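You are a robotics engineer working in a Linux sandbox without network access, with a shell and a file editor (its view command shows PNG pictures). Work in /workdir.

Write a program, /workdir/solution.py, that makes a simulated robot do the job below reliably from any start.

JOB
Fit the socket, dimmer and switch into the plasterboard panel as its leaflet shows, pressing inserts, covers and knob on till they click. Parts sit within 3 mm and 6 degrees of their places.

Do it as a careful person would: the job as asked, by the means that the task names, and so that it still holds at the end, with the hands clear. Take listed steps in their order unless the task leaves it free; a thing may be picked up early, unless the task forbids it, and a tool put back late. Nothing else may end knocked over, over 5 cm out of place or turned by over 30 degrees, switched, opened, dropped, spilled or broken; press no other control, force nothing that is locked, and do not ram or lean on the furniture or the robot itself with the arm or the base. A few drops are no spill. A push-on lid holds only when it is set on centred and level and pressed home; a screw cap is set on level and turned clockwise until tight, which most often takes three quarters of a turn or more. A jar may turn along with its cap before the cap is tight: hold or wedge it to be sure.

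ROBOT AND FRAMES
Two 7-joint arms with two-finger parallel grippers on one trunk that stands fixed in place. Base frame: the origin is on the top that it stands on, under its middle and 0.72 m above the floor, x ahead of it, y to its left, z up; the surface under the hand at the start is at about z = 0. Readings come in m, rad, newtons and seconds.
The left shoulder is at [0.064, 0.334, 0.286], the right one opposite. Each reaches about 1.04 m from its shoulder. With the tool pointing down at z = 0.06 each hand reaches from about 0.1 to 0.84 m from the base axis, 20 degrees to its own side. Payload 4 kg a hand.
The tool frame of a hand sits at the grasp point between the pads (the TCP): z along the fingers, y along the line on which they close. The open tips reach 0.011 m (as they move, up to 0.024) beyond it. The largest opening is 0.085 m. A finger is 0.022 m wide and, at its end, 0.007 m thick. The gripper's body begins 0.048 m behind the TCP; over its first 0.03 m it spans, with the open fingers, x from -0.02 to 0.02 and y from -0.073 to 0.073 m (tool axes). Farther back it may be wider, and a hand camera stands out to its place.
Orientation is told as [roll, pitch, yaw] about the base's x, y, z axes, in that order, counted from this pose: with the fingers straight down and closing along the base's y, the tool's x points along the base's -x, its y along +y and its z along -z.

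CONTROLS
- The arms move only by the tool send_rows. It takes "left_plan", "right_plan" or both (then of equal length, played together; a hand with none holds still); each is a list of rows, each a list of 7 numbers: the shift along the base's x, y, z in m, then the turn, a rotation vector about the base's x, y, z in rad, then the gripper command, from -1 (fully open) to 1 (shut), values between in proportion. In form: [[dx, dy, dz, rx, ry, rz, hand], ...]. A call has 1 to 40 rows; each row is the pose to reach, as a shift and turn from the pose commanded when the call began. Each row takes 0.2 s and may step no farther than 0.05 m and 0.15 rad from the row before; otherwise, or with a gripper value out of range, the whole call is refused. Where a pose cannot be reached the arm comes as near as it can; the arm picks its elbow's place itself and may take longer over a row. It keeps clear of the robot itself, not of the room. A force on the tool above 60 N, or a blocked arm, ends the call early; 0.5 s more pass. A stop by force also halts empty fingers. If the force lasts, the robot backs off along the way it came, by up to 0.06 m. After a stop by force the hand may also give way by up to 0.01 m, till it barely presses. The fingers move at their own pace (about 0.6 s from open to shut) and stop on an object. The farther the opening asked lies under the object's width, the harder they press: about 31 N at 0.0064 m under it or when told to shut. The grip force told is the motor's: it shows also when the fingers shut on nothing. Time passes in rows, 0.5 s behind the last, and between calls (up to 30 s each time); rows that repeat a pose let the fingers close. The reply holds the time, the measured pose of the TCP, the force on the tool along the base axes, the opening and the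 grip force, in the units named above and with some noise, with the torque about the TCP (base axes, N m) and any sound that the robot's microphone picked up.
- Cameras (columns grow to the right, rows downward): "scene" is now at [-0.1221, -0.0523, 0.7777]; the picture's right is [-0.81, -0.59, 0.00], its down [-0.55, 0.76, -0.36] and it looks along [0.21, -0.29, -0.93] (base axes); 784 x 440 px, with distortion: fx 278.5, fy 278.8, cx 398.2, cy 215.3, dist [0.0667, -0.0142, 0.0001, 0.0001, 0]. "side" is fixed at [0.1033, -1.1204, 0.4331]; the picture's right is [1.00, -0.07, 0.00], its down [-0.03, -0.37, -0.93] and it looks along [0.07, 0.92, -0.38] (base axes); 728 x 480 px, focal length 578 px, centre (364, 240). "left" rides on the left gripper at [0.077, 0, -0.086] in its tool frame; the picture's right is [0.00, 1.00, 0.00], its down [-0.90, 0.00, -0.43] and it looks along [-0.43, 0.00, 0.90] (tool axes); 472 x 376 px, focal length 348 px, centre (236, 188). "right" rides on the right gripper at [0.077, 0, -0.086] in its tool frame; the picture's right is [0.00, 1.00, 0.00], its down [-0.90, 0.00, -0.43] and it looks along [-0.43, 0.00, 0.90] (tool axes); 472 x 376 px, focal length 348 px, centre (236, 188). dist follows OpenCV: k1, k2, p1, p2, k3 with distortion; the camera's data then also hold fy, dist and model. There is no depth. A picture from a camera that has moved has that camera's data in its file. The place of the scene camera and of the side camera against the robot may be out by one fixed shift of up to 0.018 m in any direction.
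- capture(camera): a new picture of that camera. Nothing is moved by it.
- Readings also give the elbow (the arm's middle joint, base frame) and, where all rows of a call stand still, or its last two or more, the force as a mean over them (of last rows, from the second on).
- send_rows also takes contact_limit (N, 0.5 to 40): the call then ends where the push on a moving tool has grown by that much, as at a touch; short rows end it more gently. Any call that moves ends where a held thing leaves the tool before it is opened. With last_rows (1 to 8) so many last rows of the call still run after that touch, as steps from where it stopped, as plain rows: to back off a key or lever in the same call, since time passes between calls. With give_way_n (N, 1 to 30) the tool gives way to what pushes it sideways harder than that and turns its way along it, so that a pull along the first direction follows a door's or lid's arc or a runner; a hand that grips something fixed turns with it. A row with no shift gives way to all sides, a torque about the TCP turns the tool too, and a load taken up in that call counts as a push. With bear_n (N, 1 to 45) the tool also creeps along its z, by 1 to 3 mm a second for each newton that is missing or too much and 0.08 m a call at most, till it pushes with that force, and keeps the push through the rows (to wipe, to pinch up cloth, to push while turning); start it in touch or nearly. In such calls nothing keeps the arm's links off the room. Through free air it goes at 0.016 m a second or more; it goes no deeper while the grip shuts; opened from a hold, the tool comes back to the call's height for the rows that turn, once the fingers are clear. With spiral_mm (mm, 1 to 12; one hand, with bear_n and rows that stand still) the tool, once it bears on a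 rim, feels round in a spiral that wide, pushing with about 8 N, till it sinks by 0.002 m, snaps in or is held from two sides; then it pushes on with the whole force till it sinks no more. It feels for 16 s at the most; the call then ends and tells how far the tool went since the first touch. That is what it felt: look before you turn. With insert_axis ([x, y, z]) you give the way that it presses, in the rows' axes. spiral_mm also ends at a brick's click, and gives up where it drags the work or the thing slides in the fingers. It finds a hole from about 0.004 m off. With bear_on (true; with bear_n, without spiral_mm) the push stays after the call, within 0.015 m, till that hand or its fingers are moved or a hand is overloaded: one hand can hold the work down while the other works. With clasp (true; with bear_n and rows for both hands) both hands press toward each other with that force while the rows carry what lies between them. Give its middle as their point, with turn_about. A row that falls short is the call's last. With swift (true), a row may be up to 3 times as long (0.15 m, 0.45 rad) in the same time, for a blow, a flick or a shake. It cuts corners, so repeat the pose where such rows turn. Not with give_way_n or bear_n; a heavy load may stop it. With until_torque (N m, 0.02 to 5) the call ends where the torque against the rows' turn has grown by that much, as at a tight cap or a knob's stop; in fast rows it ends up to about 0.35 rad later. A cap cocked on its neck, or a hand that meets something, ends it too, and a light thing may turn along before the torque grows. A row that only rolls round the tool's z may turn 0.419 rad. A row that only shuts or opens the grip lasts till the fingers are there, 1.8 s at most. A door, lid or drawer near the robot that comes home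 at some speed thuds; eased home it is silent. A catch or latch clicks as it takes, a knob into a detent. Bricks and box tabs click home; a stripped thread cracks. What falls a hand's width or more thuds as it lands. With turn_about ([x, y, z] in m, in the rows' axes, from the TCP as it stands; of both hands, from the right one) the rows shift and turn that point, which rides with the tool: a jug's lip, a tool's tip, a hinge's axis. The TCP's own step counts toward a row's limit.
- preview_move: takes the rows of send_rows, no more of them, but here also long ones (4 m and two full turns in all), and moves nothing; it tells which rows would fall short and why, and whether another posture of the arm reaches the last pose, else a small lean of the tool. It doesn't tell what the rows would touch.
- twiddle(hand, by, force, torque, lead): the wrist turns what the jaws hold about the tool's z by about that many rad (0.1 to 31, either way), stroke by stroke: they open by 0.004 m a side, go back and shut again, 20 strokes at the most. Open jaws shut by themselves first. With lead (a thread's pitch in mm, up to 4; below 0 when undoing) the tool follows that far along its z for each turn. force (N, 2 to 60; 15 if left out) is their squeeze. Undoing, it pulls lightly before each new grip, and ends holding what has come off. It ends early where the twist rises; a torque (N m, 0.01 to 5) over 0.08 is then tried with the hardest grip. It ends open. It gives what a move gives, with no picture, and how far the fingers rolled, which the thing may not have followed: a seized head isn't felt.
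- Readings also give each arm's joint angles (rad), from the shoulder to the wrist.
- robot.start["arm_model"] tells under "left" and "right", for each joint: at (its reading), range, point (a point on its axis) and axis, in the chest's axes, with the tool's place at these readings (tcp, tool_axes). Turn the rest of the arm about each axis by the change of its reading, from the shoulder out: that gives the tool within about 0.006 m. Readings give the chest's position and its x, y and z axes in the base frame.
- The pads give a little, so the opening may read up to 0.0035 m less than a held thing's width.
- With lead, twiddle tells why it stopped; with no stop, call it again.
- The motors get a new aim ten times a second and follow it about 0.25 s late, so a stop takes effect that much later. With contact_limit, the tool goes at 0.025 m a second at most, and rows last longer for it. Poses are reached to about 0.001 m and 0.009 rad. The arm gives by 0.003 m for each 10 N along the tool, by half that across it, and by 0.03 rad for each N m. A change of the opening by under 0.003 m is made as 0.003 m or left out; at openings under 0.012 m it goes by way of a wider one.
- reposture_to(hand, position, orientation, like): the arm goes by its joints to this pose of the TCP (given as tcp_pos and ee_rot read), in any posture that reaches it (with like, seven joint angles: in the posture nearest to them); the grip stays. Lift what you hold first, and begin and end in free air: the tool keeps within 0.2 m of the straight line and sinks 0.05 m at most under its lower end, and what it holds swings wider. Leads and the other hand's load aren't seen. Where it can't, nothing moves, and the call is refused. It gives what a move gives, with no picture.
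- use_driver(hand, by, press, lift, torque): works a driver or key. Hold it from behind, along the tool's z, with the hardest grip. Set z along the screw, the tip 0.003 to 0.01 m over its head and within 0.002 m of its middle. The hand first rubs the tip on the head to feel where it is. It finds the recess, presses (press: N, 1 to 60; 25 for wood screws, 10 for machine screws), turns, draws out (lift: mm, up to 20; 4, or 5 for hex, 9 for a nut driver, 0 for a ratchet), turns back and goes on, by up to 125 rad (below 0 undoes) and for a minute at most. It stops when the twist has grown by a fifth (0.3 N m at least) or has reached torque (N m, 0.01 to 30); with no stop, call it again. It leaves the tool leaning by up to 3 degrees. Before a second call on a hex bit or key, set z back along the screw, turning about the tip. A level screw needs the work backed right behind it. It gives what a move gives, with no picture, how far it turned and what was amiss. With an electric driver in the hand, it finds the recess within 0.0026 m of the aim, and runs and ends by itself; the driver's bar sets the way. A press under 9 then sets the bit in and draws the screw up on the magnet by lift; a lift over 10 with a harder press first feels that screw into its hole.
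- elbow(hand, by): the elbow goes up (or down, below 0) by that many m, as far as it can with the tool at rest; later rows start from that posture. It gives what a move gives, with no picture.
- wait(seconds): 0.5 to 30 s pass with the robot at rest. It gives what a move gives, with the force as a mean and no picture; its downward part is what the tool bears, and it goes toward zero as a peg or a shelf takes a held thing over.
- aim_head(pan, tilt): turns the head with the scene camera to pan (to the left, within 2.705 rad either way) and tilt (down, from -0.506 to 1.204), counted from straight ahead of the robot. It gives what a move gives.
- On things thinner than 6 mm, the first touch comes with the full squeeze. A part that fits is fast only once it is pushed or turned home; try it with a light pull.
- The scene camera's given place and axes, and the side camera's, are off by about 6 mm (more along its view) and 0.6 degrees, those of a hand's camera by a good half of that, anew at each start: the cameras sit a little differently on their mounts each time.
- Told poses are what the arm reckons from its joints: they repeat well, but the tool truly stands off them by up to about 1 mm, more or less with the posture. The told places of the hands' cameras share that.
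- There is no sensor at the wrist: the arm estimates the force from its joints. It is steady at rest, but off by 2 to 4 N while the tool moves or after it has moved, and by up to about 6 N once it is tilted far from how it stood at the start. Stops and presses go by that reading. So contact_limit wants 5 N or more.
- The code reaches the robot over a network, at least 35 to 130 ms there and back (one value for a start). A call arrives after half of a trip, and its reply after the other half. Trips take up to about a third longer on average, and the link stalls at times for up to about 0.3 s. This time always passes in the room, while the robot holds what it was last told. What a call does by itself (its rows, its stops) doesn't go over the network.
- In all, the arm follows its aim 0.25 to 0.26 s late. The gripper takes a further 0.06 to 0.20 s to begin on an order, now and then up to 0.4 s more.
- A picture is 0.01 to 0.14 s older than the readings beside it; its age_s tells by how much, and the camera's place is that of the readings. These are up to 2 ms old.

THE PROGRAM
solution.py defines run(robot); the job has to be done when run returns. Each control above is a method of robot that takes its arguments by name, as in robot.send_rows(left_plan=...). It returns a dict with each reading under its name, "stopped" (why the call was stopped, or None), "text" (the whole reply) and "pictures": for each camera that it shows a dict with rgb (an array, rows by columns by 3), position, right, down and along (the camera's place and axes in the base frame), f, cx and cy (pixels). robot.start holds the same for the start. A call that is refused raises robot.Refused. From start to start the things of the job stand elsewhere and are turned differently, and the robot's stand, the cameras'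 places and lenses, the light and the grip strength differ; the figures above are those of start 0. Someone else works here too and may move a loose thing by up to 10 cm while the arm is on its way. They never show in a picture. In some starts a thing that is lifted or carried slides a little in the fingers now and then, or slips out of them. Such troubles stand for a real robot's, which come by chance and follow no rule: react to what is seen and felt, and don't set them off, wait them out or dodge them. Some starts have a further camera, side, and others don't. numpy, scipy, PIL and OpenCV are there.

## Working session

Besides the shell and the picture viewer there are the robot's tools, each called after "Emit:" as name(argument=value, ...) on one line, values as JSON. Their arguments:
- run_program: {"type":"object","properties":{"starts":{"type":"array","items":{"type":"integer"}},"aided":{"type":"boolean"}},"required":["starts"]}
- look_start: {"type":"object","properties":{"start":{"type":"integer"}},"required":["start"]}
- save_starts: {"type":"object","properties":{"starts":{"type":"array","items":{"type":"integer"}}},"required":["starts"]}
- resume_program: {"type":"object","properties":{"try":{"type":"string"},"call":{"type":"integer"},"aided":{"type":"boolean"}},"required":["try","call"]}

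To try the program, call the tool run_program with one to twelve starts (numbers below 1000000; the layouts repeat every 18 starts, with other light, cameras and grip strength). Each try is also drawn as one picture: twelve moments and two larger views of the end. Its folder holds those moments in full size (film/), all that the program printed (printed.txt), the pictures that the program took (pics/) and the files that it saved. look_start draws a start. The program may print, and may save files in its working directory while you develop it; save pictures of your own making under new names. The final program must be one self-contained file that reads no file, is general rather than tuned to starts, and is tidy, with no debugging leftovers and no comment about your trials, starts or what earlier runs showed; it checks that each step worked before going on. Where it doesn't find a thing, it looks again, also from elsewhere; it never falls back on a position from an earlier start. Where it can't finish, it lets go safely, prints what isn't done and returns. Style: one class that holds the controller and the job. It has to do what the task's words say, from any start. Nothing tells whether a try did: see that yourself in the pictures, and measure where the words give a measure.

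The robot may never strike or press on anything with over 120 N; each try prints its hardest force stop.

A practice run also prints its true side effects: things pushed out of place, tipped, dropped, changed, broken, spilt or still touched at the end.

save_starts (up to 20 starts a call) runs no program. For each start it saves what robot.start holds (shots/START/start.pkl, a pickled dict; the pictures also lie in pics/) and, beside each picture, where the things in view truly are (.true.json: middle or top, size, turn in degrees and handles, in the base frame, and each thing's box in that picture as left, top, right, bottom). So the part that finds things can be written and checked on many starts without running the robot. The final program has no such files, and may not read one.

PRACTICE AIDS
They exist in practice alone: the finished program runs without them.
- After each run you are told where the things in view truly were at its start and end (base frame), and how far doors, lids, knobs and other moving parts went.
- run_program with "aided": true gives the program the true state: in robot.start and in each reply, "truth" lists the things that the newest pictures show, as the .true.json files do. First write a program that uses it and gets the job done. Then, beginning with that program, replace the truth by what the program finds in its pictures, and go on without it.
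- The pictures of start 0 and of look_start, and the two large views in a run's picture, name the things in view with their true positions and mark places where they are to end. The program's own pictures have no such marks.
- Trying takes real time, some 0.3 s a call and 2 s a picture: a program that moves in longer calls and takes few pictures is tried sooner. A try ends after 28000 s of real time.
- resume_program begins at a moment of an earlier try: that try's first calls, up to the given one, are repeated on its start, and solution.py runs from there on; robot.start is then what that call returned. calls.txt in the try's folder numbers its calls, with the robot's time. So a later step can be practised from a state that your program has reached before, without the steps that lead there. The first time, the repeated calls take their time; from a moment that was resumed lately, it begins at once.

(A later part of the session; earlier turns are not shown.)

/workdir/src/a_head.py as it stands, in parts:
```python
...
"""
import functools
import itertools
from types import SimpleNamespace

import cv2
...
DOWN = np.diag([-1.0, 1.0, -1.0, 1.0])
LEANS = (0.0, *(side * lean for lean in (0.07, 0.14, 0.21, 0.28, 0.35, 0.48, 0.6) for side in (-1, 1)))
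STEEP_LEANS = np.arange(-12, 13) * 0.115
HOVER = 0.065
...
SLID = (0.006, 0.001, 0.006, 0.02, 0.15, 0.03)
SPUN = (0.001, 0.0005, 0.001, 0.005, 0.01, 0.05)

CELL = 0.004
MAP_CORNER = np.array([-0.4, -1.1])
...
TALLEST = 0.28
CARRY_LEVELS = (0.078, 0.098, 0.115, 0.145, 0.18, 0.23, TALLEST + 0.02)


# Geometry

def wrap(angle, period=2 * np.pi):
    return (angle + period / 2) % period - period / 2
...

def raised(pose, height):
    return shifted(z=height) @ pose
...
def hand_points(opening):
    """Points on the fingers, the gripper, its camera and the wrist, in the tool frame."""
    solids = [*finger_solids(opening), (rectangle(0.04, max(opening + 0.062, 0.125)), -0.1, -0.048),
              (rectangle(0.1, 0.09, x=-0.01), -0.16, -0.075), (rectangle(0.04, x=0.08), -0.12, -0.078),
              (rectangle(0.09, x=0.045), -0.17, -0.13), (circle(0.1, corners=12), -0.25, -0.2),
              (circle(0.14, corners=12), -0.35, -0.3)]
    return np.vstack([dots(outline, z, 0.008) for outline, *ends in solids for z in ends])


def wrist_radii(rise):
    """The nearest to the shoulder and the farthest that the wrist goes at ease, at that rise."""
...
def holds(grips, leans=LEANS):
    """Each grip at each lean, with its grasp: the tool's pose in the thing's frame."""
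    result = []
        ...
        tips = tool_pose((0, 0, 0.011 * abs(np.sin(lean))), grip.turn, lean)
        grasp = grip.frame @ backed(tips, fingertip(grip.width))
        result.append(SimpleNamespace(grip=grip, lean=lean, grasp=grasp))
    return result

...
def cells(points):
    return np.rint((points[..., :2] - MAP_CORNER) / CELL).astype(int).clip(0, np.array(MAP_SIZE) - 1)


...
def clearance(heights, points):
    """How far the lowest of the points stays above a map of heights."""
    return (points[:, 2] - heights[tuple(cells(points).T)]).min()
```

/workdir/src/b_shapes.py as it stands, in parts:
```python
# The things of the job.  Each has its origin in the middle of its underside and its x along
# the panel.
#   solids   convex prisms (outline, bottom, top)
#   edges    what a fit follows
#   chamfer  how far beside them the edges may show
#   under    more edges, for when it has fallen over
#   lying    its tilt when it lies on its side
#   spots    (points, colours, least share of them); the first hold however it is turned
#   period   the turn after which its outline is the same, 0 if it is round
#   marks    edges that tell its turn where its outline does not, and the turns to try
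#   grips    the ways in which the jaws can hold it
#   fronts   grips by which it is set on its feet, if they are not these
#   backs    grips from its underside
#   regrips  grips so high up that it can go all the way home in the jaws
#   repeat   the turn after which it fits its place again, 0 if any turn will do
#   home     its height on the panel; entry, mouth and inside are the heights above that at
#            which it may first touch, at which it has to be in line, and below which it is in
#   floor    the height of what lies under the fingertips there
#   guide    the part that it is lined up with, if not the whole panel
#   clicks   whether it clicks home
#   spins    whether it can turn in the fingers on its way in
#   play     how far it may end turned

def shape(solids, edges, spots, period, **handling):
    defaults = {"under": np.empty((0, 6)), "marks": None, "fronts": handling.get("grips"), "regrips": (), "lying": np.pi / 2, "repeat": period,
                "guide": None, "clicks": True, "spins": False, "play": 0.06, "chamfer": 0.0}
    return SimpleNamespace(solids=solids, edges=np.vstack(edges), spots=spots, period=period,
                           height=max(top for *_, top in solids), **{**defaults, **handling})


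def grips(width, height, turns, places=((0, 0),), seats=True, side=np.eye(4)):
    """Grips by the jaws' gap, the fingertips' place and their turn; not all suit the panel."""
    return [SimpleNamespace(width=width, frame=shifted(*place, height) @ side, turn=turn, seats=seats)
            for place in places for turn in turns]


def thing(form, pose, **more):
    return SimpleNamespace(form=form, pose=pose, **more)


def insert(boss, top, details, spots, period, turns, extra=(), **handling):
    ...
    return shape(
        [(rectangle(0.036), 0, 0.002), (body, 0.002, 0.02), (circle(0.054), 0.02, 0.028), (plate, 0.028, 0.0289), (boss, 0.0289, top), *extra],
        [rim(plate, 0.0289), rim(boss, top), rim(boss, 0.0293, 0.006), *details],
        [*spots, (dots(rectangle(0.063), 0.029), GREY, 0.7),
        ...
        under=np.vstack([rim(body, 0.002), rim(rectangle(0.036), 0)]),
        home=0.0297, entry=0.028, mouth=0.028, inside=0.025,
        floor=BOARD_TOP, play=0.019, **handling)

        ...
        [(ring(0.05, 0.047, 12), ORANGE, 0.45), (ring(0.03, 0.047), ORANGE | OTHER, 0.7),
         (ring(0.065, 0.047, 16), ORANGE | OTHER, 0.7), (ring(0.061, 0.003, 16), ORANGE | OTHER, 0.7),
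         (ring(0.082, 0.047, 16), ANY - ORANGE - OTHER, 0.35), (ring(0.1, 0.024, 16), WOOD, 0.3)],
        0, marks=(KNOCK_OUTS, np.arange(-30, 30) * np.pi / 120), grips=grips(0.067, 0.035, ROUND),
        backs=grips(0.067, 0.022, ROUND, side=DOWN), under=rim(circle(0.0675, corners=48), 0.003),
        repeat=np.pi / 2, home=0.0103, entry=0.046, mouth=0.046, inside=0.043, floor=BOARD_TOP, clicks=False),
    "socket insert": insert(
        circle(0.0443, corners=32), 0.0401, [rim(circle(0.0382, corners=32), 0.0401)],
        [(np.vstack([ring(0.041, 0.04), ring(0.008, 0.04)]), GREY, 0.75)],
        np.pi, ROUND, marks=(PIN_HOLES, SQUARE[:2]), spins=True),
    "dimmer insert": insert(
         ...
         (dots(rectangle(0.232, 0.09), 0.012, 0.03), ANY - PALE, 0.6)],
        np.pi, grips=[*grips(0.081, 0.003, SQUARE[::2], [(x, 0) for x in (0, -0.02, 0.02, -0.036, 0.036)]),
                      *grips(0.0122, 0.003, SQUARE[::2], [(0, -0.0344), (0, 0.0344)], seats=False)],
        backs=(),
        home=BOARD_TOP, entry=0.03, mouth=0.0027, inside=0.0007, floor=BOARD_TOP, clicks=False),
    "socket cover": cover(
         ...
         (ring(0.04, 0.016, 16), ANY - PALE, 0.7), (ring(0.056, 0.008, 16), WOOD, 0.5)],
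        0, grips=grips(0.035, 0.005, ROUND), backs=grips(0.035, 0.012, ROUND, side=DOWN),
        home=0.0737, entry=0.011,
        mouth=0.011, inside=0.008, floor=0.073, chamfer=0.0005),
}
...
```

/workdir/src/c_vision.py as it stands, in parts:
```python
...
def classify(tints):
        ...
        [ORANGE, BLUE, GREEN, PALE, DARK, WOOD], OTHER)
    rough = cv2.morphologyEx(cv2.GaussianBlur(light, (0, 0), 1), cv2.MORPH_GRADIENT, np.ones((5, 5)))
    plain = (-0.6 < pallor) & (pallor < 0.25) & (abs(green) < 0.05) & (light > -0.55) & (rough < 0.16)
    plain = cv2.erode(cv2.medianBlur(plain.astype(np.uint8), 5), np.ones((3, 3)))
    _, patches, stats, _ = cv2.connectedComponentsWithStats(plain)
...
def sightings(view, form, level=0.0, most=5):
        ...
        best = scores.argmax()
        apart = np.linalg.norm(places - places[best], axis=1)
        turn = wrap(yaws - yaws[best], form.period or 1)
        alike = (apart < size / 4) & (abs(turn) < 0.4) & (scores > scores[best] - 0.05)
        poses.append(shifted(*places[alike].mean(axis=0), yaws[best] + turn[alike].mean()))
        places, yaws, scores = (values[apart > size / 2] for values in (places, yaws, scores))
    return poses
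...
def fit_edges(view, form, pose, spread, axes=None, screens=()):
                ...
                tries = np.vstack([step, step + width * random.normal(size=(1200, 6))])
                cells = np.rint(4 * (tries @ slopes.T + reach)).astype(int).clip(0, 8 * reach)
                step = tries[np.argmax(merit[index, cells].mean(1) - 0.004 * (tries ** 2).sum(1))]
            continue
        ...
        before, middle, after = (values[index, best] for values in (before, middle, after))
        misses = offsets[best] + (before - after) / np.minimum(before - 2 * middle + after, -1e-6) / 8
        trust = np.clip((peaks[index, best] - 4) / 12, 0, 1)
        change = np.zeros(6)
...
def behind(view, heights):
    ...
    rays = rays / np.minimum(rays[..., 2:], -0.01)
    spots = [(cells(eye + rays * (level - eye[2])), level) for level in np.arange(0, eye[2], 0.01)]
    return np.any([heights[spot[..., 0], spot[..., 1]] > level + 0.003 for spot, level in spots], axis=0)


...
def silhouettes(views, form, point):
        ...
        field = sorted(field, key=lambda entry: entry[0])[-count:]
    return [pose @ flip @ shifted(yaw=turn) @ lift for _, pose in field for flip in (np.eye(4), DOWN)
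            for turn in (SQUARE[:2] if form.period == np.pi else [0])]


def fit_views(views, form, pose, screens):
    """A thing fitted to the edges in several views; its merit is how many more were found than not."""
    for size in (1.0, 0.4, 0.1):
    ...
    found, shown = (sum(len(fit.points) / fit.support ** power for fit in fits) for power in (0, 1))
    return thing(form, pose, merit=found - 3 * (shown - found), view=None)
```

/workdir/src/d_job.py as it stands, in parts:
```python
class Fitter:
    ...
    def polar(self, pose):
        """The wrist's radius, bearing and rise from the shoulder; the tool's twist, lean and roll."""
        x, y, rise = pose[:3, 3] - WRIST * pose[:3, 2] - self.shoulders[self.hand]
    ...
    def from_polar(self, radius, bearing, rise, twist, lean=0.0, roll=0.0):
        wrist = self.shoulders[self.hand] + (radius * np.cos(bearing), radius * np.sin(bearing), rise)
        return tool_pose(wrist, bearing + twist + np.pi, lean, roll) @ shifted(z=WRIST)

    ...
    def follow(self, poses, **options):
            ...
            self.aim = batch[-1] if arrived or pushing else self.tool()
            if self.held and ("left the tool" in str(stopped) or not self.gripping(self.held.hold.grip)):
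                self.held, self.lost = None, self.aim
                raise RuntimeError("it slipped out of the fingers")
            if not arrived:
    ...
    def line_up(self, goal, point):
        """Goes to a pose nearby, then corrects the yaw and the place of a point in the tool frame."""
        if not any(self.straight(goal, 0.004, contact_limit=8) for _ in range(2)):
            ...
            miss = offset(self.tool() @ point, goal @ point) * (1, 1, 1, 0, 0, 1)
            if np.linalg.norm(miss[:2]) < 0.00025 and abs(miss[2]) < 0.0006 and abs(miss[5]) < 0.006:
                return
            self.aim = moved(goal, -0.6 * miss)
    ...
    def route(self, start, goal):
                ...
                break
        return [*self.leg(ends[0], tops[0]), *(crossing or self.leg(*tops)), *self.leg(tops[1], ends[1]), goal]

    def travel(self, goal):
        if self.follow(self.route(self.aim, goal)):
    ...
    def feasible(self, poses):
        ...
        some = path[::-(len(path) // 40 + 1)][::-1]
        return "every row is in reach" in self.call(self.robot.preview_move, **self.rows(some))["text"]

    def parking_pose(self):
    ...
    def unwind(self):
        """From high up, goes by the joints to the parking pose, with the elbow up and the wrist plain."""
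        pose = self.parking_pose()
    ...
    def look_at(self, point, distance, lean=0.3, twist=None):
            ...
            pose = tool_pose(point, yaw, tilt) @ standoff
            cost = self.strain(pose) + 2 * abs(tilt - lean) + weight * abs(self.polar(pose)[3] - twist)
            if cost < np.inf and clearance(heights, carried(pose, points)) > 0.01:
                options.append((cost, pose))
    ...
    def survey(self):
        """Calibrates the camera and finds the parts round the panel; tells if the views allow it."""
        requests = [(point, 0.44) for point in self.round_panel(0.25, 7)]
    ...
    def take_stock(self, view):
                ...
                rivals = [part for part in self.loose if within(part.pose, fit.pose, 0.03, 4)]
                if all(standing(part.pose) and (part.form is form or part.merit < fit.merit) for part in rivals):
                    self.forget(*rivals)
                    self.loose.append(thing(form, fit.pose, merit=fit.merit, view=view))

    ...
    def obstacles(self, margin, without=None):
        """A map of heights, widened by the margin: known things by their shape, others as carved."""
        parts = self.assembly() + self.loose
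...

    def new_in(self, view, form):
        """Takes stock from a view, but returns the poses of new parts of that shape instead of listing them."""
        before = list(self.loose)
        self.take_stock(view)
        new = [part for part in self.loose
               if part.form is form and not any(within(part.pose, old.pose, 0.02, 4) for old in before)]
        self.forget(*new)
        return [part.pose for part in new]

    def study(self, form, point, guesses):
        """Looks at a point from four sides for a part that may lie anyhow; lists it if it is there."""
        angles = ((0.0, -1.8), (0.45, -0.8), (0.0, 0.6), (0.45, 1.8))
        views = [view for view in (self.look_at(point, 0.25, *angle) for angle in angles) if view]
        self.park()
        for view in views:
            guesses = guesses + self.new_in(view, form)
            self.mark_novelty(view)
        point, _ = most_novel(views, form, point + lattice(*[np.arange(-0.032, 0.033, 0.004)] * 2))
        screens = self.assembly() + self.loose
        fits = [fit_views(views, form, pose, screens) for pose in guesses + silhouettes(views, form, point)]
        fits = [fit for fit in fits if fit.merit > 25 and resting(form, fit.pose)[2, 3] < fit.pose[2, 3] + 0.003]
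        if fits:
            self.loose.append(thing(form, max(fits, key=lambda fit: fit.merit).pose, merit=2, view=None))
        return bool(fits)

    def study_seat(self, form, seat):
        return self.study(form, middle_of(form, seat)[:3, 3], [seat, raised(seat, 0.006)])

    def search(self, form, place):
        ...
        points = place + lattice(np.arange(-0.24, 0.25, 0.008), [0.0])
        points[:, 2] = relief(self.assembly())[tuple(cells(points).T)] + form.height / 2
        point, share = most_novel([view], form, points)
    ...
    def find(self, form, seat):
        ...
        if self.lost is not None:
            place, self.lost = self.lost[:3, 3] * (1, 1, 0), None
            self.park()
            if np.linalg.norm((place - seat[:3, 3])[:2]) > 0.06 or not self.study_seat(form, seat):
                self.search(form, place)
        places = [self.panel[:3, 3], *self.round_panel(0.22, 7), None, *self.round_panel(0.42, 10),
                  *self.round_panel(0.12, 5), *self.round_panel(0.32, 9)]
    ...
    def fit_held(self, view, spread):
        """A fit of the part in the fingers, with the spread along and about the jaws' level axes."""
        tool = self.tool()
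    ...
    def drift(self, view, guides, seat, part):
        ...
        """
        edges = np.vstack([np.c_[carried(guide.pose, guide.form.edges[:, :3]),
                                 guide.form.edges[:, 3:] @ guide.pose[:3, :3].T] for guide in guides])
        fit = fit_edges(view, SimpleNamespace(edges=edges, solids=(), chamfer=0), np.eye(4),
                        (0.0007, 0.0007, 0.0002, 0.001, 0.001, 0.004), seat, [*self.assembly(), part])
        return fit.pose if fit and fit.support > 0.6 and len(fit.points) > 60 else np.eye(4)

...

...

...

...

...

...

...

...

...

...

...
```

```bash
cd /workdir; python - <<'E'
exec(open('dev/sub.py').read())
# ---- head
sub(A,'''LEANS = (0.0, *(side * lean for lean in (0.07, 0.14, 0.21, 0.28, 0.35, 0.48, 0.6) for side in (-1, 1)))
''','''LEANS = (0.0, *np.outer((0.07, 0.14, 0.21, 0.28, 0.35, 0.48, 0.6), (-1, 1)).flat)
''')
between(A,'''    solids = [*finger_solids(opening), (rectangle(0.04, max''','''    return np.vstack([dots(outline, z, 0.008)''','''    solids = [*finger_solids(opening),
              (rectangle(0.04, max(opening + 0.062, 0.125)), -0.1, -0.048),
              (rectangle(0.1, 0.09, x=-0.01), -0.16, -0.075),
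              (rectangle(0.04, x=0.08), -0.12, -0.078),
              (rectangle(0.09, x=0.045), -0.17, -0.13),
              (circle(0.1, corners=12), -0.25, -0.2),
              (circle(0.14, corners=12), -0.35, -0.3)]
''')
sub(A,'''    return np.rint((points[..., :2] - MAP_CORNER) / CELL).astype(int).clip(0, np.array(MAP_SIZE) - 1)
''','''    indices = np.rint((points[..., :2] - MAP_CORNER) / CELL).astype(int)
    return indices.clip(0, np.array(MAP_SIZE) - 1)


def height_at(heights, points):
    return heights[tuple(np.moveaxis(cells(points), -1, 0))]
''')
sub(A,"(points[:, 2] - heights[tuple(cells(points).T)]).min()","(points[:, 2] - height_at(heights, points)).min()")
sub(A,'''def raised(pose, height):''','''def apart(pose, other):
    """The level distance between two poses."""
    return np.linalg.norm(pose[:2, 3] - other[:2, 3])


def raised(pose, height):''')
# ---- shapes
between(B,'# The things of the job.','def grips(','''# The things of the job

def shape(solids, edges, spots, period, **handling):
    """A kind of thing, with its origin in the middle of its underside and its x along the panel.

    solids   convex prisms: (outline, bottom, top)
    edges    what a fit follows
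    spots    (points, colours, least share of them); the first hold however it is turned
    period   the turn after which its outline is the same, 0 if it is round
    chamfer  how far beside the edges they may show
    marks    edges that tell its turn where its outline does not, and the turns to try
    under    more edges, for when it has fallen over
    lying    its tilt when it lies on its side
    grips    the ways in which the jaws can hold it
    fronts   grips by which it is set on its feet, if they are not these
    backs    grips from its underside
    regrips  grips so high up that it can go all the way home in the jaws
    home     its height on the panel
    entry    the height above home at which it may first touch,
    mouth    at which it has to be in line,
    inside   and below which it is in
    floor    the height of what lies under the fingertips there
    guide    the part that it is lined up with, if not the whole panel
    repeat   the turn after which it fits its place again, 0 if any turn will do
    play     how far it may end turned
    clicks   whether it clicks home
    spins    whether it can turn in the fingers on its way in
    """
    defaults = {"chamfer": 0.0, "marks": None, "under": np.empty((0, 6)), "lying": np.pi / 2,
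                "fronts": handling.get("grips"), "backs": (), "regrips": (), "guide": None,
                "repeat": period, "play": 0.06, "clicks": True, "spins": False}
    return SimpleNamespace(solids=solids, edges=np.vstack(edges), spots=spots, period=period,
                           height=max(top for *_, top in solids), **{**defaults, **handling})


''')
sub(B,'''    return [SimpleNamespace(width=width, frame=shifted(*place, height) @ side, turn=turn, seats=seats)
            for place in places for turn in turns]
''','''    frames = [shifted(*place, height) @ side for place in places]
    return [SimpleNamespace(width=width, frame=frame, turn=turn, seats=seats)
            for frame in frames for turn in turns]
''')
sub(B,'''(circle(0.054), 0.02, 0.028), (plate, 0.028, 0.0289), (boss, 0.0289, top), *extra],''','''(circle(0.054), 0.02, 0.028),
         (plate, 0.028, 0.0289), (boss, 0.0289, top), *extra],''')
sub(B,'''        home=0.0297, entry=0.028, mouth=0.028, inside=0.025,
        floor=BOARD_TOP, play=0.019, **handling)''','''        home=0.0297, entry=0.028, mouth=0.028, inside=0.025, floor=BOARD_TOP, play=0.019,
        **handling)''')
between(B,'''         (ring(0.065, 0.047, 16), ORANGE | OTHER''','''    "socket insert": insert(''','''         (ring(0.065, 0.047, 16), ORANGE | OTHER, 0.7),
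         (ring(0.061, 0.003, 16), ORANGE | OTHER, 0.7),
         (ring(0.082, 0.047, 16), ANY - ORANGE - OTHER, 0.35), (ring(0.1, 0.024, 16), WOOD, 0.3)],
        0, marks=(KNOCK_OUTS, np.arange(-30, 30) * np.pi / 120),
        under=rim(circle(0.0675, corners=48), 0.003),
        grips=grips(0.067, 0.035, ROUND), backs=grips(0.067, 0.022, ROUND, side=DOWN),
        home=0.0103, entry=0.046, mouth=0.046, inside=0.043, floor=BOARD_TOP, repeat=np.pi / 2,
        clicks=False),
''')
between(B,'''        np.pi, grips=[*grips(0.081''','''        home=BOARD_TOP, entry=0.03''','''        np.pi,
        grips=[*grips(0.081, 0.003, SQUARE[::2], [(x, 0) for x in (0, -0.02, 0.02, -0.036, 0.036)]),
               *grips(0.0122, 0.003, SQUARE[::2], [(0, -0.0344), (0, 0.0344)], seats=False)],
''')
sub(B,'''        0, grips=grips(0.035, 0.005, ROUND), backs=grips(0.035, 0.012, ROUND, side=DOWN),
        home=0.0737, entry=0.011,
        mouth=0.011, inside=0.008, floor=0.073, chamfer=0.0005),''','''        0, chamfer=0.0005,
        grips=grips(0.035, 0.005, ROUND), backs=grips(0.035, 0.012, ROUND, side=DOWN),
        home=0.0737, entry=0.011, mouth=0.011, inside=0.008, floor=0.073),''')
sub(B,'''def thing(form, pose, **more):
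    return SimpleNamespace(form=form, pose=pose, **more)
''','''def thing(form, pose, merit=2.0, view=None, **more):
    """A shape at a pose, with the merit of its fit and the view that it was last measured in."""
    return SimpleNamespace(form=form, pose=pose, merit=merit, view=view, **more)
''')
# ---- vision
between(C,'''    rough = cv2.morphologyEx''','''    plain = cv2.erode''','''    smoothed = cv2.GaussianBlur(light, (0, 0), 1)
    smooth = cv2.morphologyEx(smoothed, cv2.MORPH_GRADIENT, np.ones((5, 5))) < 0.16
    plain = (-0.6 < pallor) & (pallor < 0.25) & (abs(green) < 0.05) & (light > -0.55) & smooth
''')
sub(C,'''        misses = offsets[best] + (before - after) / np.minimum(before - 2 * middle + after, -1e-6) / 8
''','''        curvature = np.minimum(before - 2 * middle + after, -1e-6)
        misses = offsets[best] + (before - after) / curvature / 8
''')
sub(C,'''                cells = np.rint(4 * (tries @ slopes.T + reach)).astype(int).clip(0, 8 * reach)
                step = tries[np.argmax(merit[index, cells].mean(1) - 0.004 * (tries ** 2).sum(1))]''','''                slots = np.rint(4 * (tries @ slopes.T + reach)).astype(int).clip(0, 8 * reach)
                step = tries[np.argmax(merit[index, slots].mean(1) - 0.004 * (tries ** 2).sum(1))]''')
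sub(C,'''        apart = np.linalg.norm(places - places[best], axis=1)
        turn = wrap(yaws - yaws[best], form.period or 1)
        alike = (apart < size / 4)''','''        gaps = np.linalg.norm(places - places[best], axis=1)
        turn = wrap(yaws - yaws[best], form.period or 1)
        alike = (gaps < size / 4)''')
sub(C,"values[apart > size / 2]","values[gaps > size / 2]")
sub(C,'''    spots = [(cells(eye + rays * (level - eye[2])), level) for level in np.arange(0, eye[2], 0.01)]
    return np.any([heights[spot[..., 0], spot[..., 1]] > level + 0.003 for spot, level in spots], axis=0)
''','''    return np.any([height_at(heights, eye + rays * (level - eye[2])) > level + 0.003
                   for level in np.arange(0, eye[2], 0.01)], axis=0)
''')
sub(C,'''    return [pose @ flip @ shifted(yaw=turn) @ lift for _, pose in field for flip in (np.eye(4), DOWN)
            for turn in (SQUARE[:2] if form.period == np.pi else [0])]
''','''    turns = SQUARE[:2] if form.period == np.pi else [0]
    return [pose @ flip @ shifted(yaw=turn) @ lift
            for _, pose in field for flip in (np.eye(4), DOWN) for turn in turns]
''')
sub(C,'"""A thing fitted to the edges in several views; its merit is how many more were found than not."""','"""A thing fitted to the edges in several views; edges that are missing cost it merit."""')
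sub(C,"merit=found - 3 * (shown - found), view=None)","merit=found - 3 * (shown - found))")
# ---- job
sub(D,'''"""The wrist's radius, bearing and rise from the shoulder; the tool's twist, lean and roll."""''','''"""The wrist's radius, bearing and rise from the shoulder; the tool's twist, lean, roll."""''')
sub(D,'''        wrist = self.shoulders[self.hand] + (radius * np.cos(bearing), radius * np.sin(bearing), rise)
''','''        wrist = carried(shifted(*self.shoulders[self.hand], bearing), np.array([radius, 0, rise]))
''')
sub(D,'''            if self.held and ("left the tool" in str(stopped) or not self.gripping(self.held.hold.grip)):
''','''            if self.held and ("left the tool" in str(stopped)
                              or not self.gripping(self.held.hold.grip)):
''')
sub(D,'"""Goes to a pose nearby, then corrects the yaw and the place of a point in the tool frame."""','"""Goes to a pose nearby, then corrects its yaw and the place of a point on the tool."""')
sub(D,'''            if np.linalg.norm(miss[:2]) < 0.00025 and abs(miss[2]) < 0.0006 and abs(miss[5]) < 0.006:
''','''            if np.hypot(*miss[:2]) < 0.00025 and abs(miss[2]) < 0.0006 and abs(miss[5]) < 0.006:
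''')
sub(D,'''        return [*self.leg(ends[0], tops[0]), *(crossing or self.leg(*tops)), *self.leg(tops[1], ends[1]), goal]
''','''        return [*self.leg(ends[0], tops[0]), *(crossing or self.leg(*tops)),
                *self.leg(tops[1], ends[1]), goal]
''')
sub(D,'''        return "every row is in reach" in self.call(self.robot.preview_move, **self.rows(some))["text"]
''','''        reply = self.call(self.robot.preview_move, **self.rows(some))
        return "every row is in reach" in reply["text"]
''')
sub(D,'"""From high up, goes by the joints to the parking pose, with the elbow up and the wrist plain."""','"""From high up, goes by the joints to the parking pose: elbow up and wrist plain."""')
sub(D,'''            cost = self.strain(pose) + 2 * abs(tilt - lean) + weight * abs(self.polar(pose)[3] - twist)
''','''            cost = (self.strain(pose) + 2 * abs(tilt - lean)
                    + weight * abs(self.polar(pose)[3] - twist))
''')
sub(D,'"""Calibrates the camera and finds the parts round the panel; tells if the views allow it."""','"""Calibrates the camera and finds the parts round the panel; tells if it could."""')
sub(D,'''                if all(standing(part.pose) and (part.form is form or part.merit < fit.merit) for part in rivals):
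''','''                if all(standing(part.pose) and (part.form is form or part.merit < fit.merit)
                       for part in rivals):
''')
sub(D,'"""A map of heights, widened by the margin: known things by their shape, others as carved."""','"""A map of heights, widened by the margin: known things by shape, others as carved."""')
between(D,'''    def new_in(self, view, form):''','''    def study_seat''','''    def new_in(self, view, form):
        """Takes stock from a view, but only returns the poses of new parts of that shape."""
        before = [part.pose for part in self.loose]
        self.take_stock(view)
        new = [part for part in self.loose if part.form is form
               and not any(within(part.pose, old, 0.02, 4) for old in before)]
        self.forget(*new)
        return [part.pose for part in new]

    def study(self, form, point, guesses):
        """Looks at a point from four sides for a part that may lie anyhow; tells if it is there."""
        angles = ((0.0, -1.8), (0.45, -0.8), (0.0, 0.6), (0.45, 1.8))
        views = [view for view in (self.look_at(point, 0.25, *angle) for angle in angles) if view]
        self.park()
        for view in views:
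            guesses = guesses + self.new_in(view, form)
            self.mark_novelty(view)
        steps = np.arange(-0.032, 0.033, 0.004)
        point, _ = most_novel(views, form, point + lattice(steps, steps))
        fits = [fit_views(views, form, pose, self.assembly() + self.loose)
                for pose in guesses + silhouettes(views, form, point)]
        fits = [fit for fit in fits
                if fit.merit > 25 and resting(form, fit.pose)[2, 3] < fit.pose[2, 3] + 0.003]
        if fits:
            self.loose.append(thing(form, max(fits, key=lambda fit: fit.merit).pose))
        return bool(fits)

''')
sub(D,"relief(self.assembly())[tuple(cells(points).T)] + form.height / 2","height_at(relief(self.assembly()), points) + form.height / 2")
sub(D,'''            place, self.lost = self.lost[:3, 3] * (1, 1, 0), None
            self.park()
            if np.linalg.norm((place - seat[:3, 3])[:2]) > 0.06 or not self.study_seat(form, seat):
                self.search(form, place)
''','''            lost, self.lost = self.lost, None
            self.park()
            if apart(lost, seat) > 0.06 or not self.study_seat(form, seat):
                self.search(form, lost[:3, 3] * (1, 1, 0))
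''')
sub(D,'''"""A fit of the part in the fingers, with the spread along and about the jaws' level axes."""''','''"""A fit of the part in the fingers; the spread is in the jaws' level axes."""''')
between(D,'''        edges = np.vstack([np.c_[carried(guide.pose''','''        return fit.pose if fit and fit.support > 0.6''','''        edges = np.vstack([np.c_[carried(guide.pose, guide.form.edges[:, :3]),
                                 guide.form.edges[:, 3:] @ guide.pose[:3, :3].T]
                           for guide in guides])
        fit = fit_edges(view, SimpleNamespace(edges=edges, solids=(), chamfer=0), np.eye(4),
                        DRIFTED, seat, [*self.assembly(), part])
''')
sub(A,"SPUN = (0.001, 0.0005, 0.001, 0.005, 0.01, 0.05)\n","SPUN = (0.001, 0.0005, 0.001, 0.005, 0.01, 0.05)\nDRIFTED = (0.0007, 0.0007, 0.0002, 0.001, 0.001, 0.004)\n")
sub(D,'''        strain = self.strain(tool) + max(self.strain(raised(tool, HOVER)), self.strain(backed(tool, HOVER)))
''','''        hovers = raised(tool, HOVER), backed(tool, HOVER)
        strain = self.strain(tool) + max(map(self.strain, hovers))
''')
sub(D,'"""Poses on the bare bench, within reach and near the panel, where a part can be put down."""','"""Poses on the bare bench, in reach and near the panel, where a part can be put down."""')
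between(D,'''    def plans(self, part, seat):''','''    # Handling''','''    def plans(self, part, seat):
        """The ways to take a part to its seat or, if all are poor, to a spot for a better grip."""
        form, maps, ways = part.form, self.maps(part), holds(part.form.grips)

        def efforts(pose, play):
            return np.array([self.effort(pose @ hold.grasp, maps, hold.grip.width + play)
                             for hold in ways])

        prices = np.array([1.5 * abs(hold.lean) + 10 * np.hypot(*hold.grip.frame[:2, 3])
                           for hold in ways])
        suits = np.where([hold.grip.seats and abs(hold.lean) < 0.36 for hold in ways], 0, np.inf)
        habits = [self.habit(part.pose @ hold.grasp) for hold in ways]
        taking = efforts(part.pose, 0.018) + prices + habits
        standoff = max(form.floor + 0.003 - form.home - form.grips[0].frame[2, 3], 0)
        turn = heading(part.pose) - heading(seat)
        turns = [turn - wrap(turn, form.repeat)] if form.repeat else ROUND
        goals = [seat @ shifted(yaw=turn) for turn in turns]
        leaving = [efforts(raised(goal, standoff), 0.006) + suits for goal in goals]
        if (taking + leaving).min() > 2:
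            onward = prices + np.min(leaving, axis=0)
            for spot in self.free_spots(part):
                there = efforts(spot, 0.018)
                goals.append(spot)
                leaving.append(there + (there + onward).min() + 1)
        for number, goal in enumerate(goals):
            for hold, cost in zip(ways, taking + leaving[number]):
                yield Plan(cost, part, hold, goal, number < len(turns))

    def rightings(self, part):
        """The ways to begin setting a fallen part on its feet, which may take several grips."""
        form, maps = part.form, self.maps(part)
        ways = holds([grip for grip in (*form.fronts, *form.backs) if grip.turn in (0, np.pi)],
                     STEEP_LEANS)

        def efforts(pose):
            tools, gap = [pose @ hold.grasp for hold in ways], ways[0].grip.width + 0.018
            return np.array([self.effort(tool, maps, gap) + 0.3 * tool[2, 0] ** 2
                             for tool in tools])

        side = form.lying if part.pose[2, 2] > -0.4 else np.pi / 2
        rests = [resting(form, nudge([0, 0, 0, 0, tilt, 0]))
                 for tilt in (0, -0.3, 0.3, side, np.pi)]
        goals = [spot @ shifted(yaw=turn) @ rest
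                 for spot in self.free_spots(part) for turn in ROUND[::2] for rest in rests]
        if not goals:
            return
        levelness = np.array([[goal[2, 2]] for goal in goals])
        upright = levelness > 0.9
        table = np.array([efforts(goal) for goal in goals]) + 5 * (1 - levelness) * upright
        leaving = np.where(upright, table, np.inf)
        for _ in range(3):
            onward = (table + leaving.min(axis=0)).min(axis=1, keepdims=True)
            leaving = table + np.where(upright, 0, 1 + onward)
        for turn in (SQUARE[:2] if form.period else ROUND[:8]):
            spin = shifted(yaw=turn)
            for way, effort, costs in zip(ways, efforts(part.pose @ spin), leaving.T):
                hold = way._replace(grasp=spin @ way.grasp)
                taking = effort + self.habit(part.pose @ hold.grasp)
                for best in np.argsort(costs)[:3]:
                    yield Plan(taking + costs[best], part, hold, goals[best] @ spin.T, False)

    def choose(self, form, seat):
        """The best plan for any loose part of that shape; one on the panel comes first."""
        self.find(form, seat)
        plans = []
        for part in self.loose:
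            if part.form is form:
                plans += self.plans(part, seat) if part.pose[2, 2] > 0.98 else self.rightings(part)
        plans = [plan for plan in plans if plan.cost < np.inf]
        plans.sort(key=lambda plan: plan.cost - 10 * (middle_of(form, plan.part.pose)[2, 3] > 0.04))
        for plan in plans[:40]:
            if self.feasible([plan.part.pose @ plan.hold.grasp, plan.goal @ plan.hold.grasp]):
                return plan
        raise RuntimeError("it is out of reach")

''')
sub(A,"import functools\nimport itertools\n","import functools\nimport itertools\nfrom collections import namedtuple\n")
sub(A,'''CARRY_LEVELS = (0.078, 0.098, 0.115, 0.145, 0.18, 0.23, TALLEST + 0.02)
''','''CARRY_LEVELS = (0.078, 0.098, 0.115, 0.145, 0.18, 0.23, TALLEST + 0.02)

# A grasp is the tool's pose in the thing's frame.  A final plan's goal is on the panel.
Hold = namedtuple("Hold", "grip lean grasp")
Plan = namedtuple("Plan", "cost part hold goal final")
''')
sub(A,'''    """Each grip at each lean, with its grasp: the tool's pose in the thing's frame."""''','''    """Each grip at each lean."""''')
sub(A,'''        grasp = grip.frame @ backed(tips, fingertip(grip.width))
        result.append(SimpleNamespace(grip=grip, lean=lean, grasp=grasp))
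''','''        result.append(Hold(grip, lean, grip.frame @ backed(tips, fingertip(grip.width))))
''')
sub(D,'''            behind = middle + (middle - eye) * middle[2] / (eye[2] - middle[2])
            return self.effort(pose, maps, self.held.hold.grip.width) + (clutter[tuple(cells(behind))] > 0.005)

        spots = [point - self.panel[:3, 3] for radius in (0.12, 0.18, 0.24) for point in self.round_panel(radius, 12)]
        return min((shifted(*spot) @ over for spot in spots), key=cost)
''','''            ground = middle + (middle - eye) * middle[2] / (eye[2] - middle[2])
            busy = height_at(clutter, ground) > 0.005
            return self.effort(pose, maps, self.held.hold.grip.width) + busy

        return min((shifted(x, y) @ over for radius in (0.12, 0.18, 0.24)
                    for x, y in circle(2 * radius, corners=12)), key=cost)
''')
sub(D,'''        guides = [part for part in self.fitted if part.form is SHAPES.get(form.guide)] or self.assembly()
        return self.drift(view, guides, seat, thing(form, self.tool() @ held.pose)) @ seat
''','''        guides = [part for part in self.fitted if part.form is SHAPES.get(form.guide)]
        part = thing(form, self.tool() @ held.pose)
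        return self.drift(view, guides or self.assembly(), seat, part) @ seat
''')
sub(D,'''        sunk = [part for part in self.loose if part.form is WALL_BOX and within(part.pose, seat, 0.012, 4)]
''','''        sunk = [part for part in self.loose
                if part.form is WALL_BOX and within(part.pose, seat, 0.012, 4)]
''')
s=open(D).read()
s=s.replace(", merit=2, view=None)",")").replace("merit=2, view=view)","view=view)").replace("merit=fit.merit, view=view)","fit.merit, view)")
open(D,'w').write(s)
E
for f in src/*.py; do awk -v f=$(basename $f) 'length>100{print f":"NR": "$0}' $f; done | cut -c1-175; dev/build.sh; python - <<'E'
import ast,re,collections
src=''.join(open(f'/workdir/src/{n}.py').read() for n in('a_head','b_shapes','c_vision','d_job'))
t=ast.parse(src)
names=[n.name for n in ast.walk(t) if isinstance(n,(ast.FunctionDef,ast.ClassDef))]+[x.id for n in t.body if isinstance(n,ast.Assign) for tt in n.targets for x in ast.walk(tt) if isinstance(x,ast.Name)]
for n in names:
    if len(re.findall(r'\b'+n+r'\b',src))<2: print('unused',n)
exec(src); print(LEANS)
E
cd /workdir; python dev/replan.py 030_start40 2>&1 | tail -12
```

```text
1603 solution.py
unused __init__
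(0.0, np.float64(-0.07), np.float64(0.07), np.float64(-0.14), np.float64(0.14), np.float64(-0.21), np.float64(0.21), np.float64(-0.28), np.float64(0.28), np.float64(-0.35), np.float64(0.35), np.float64(-0.48), np.float64(0.48), np.float64(-0.6), np.float64(0.6))
030_start40 2s wal 0.1; wal 0.2; wal 0.3; soc 0.1; dim 0.3; swi 0.2; fra 5.3; soc 0.1; dim 0.3; swi 0.7; kno 1.4
```

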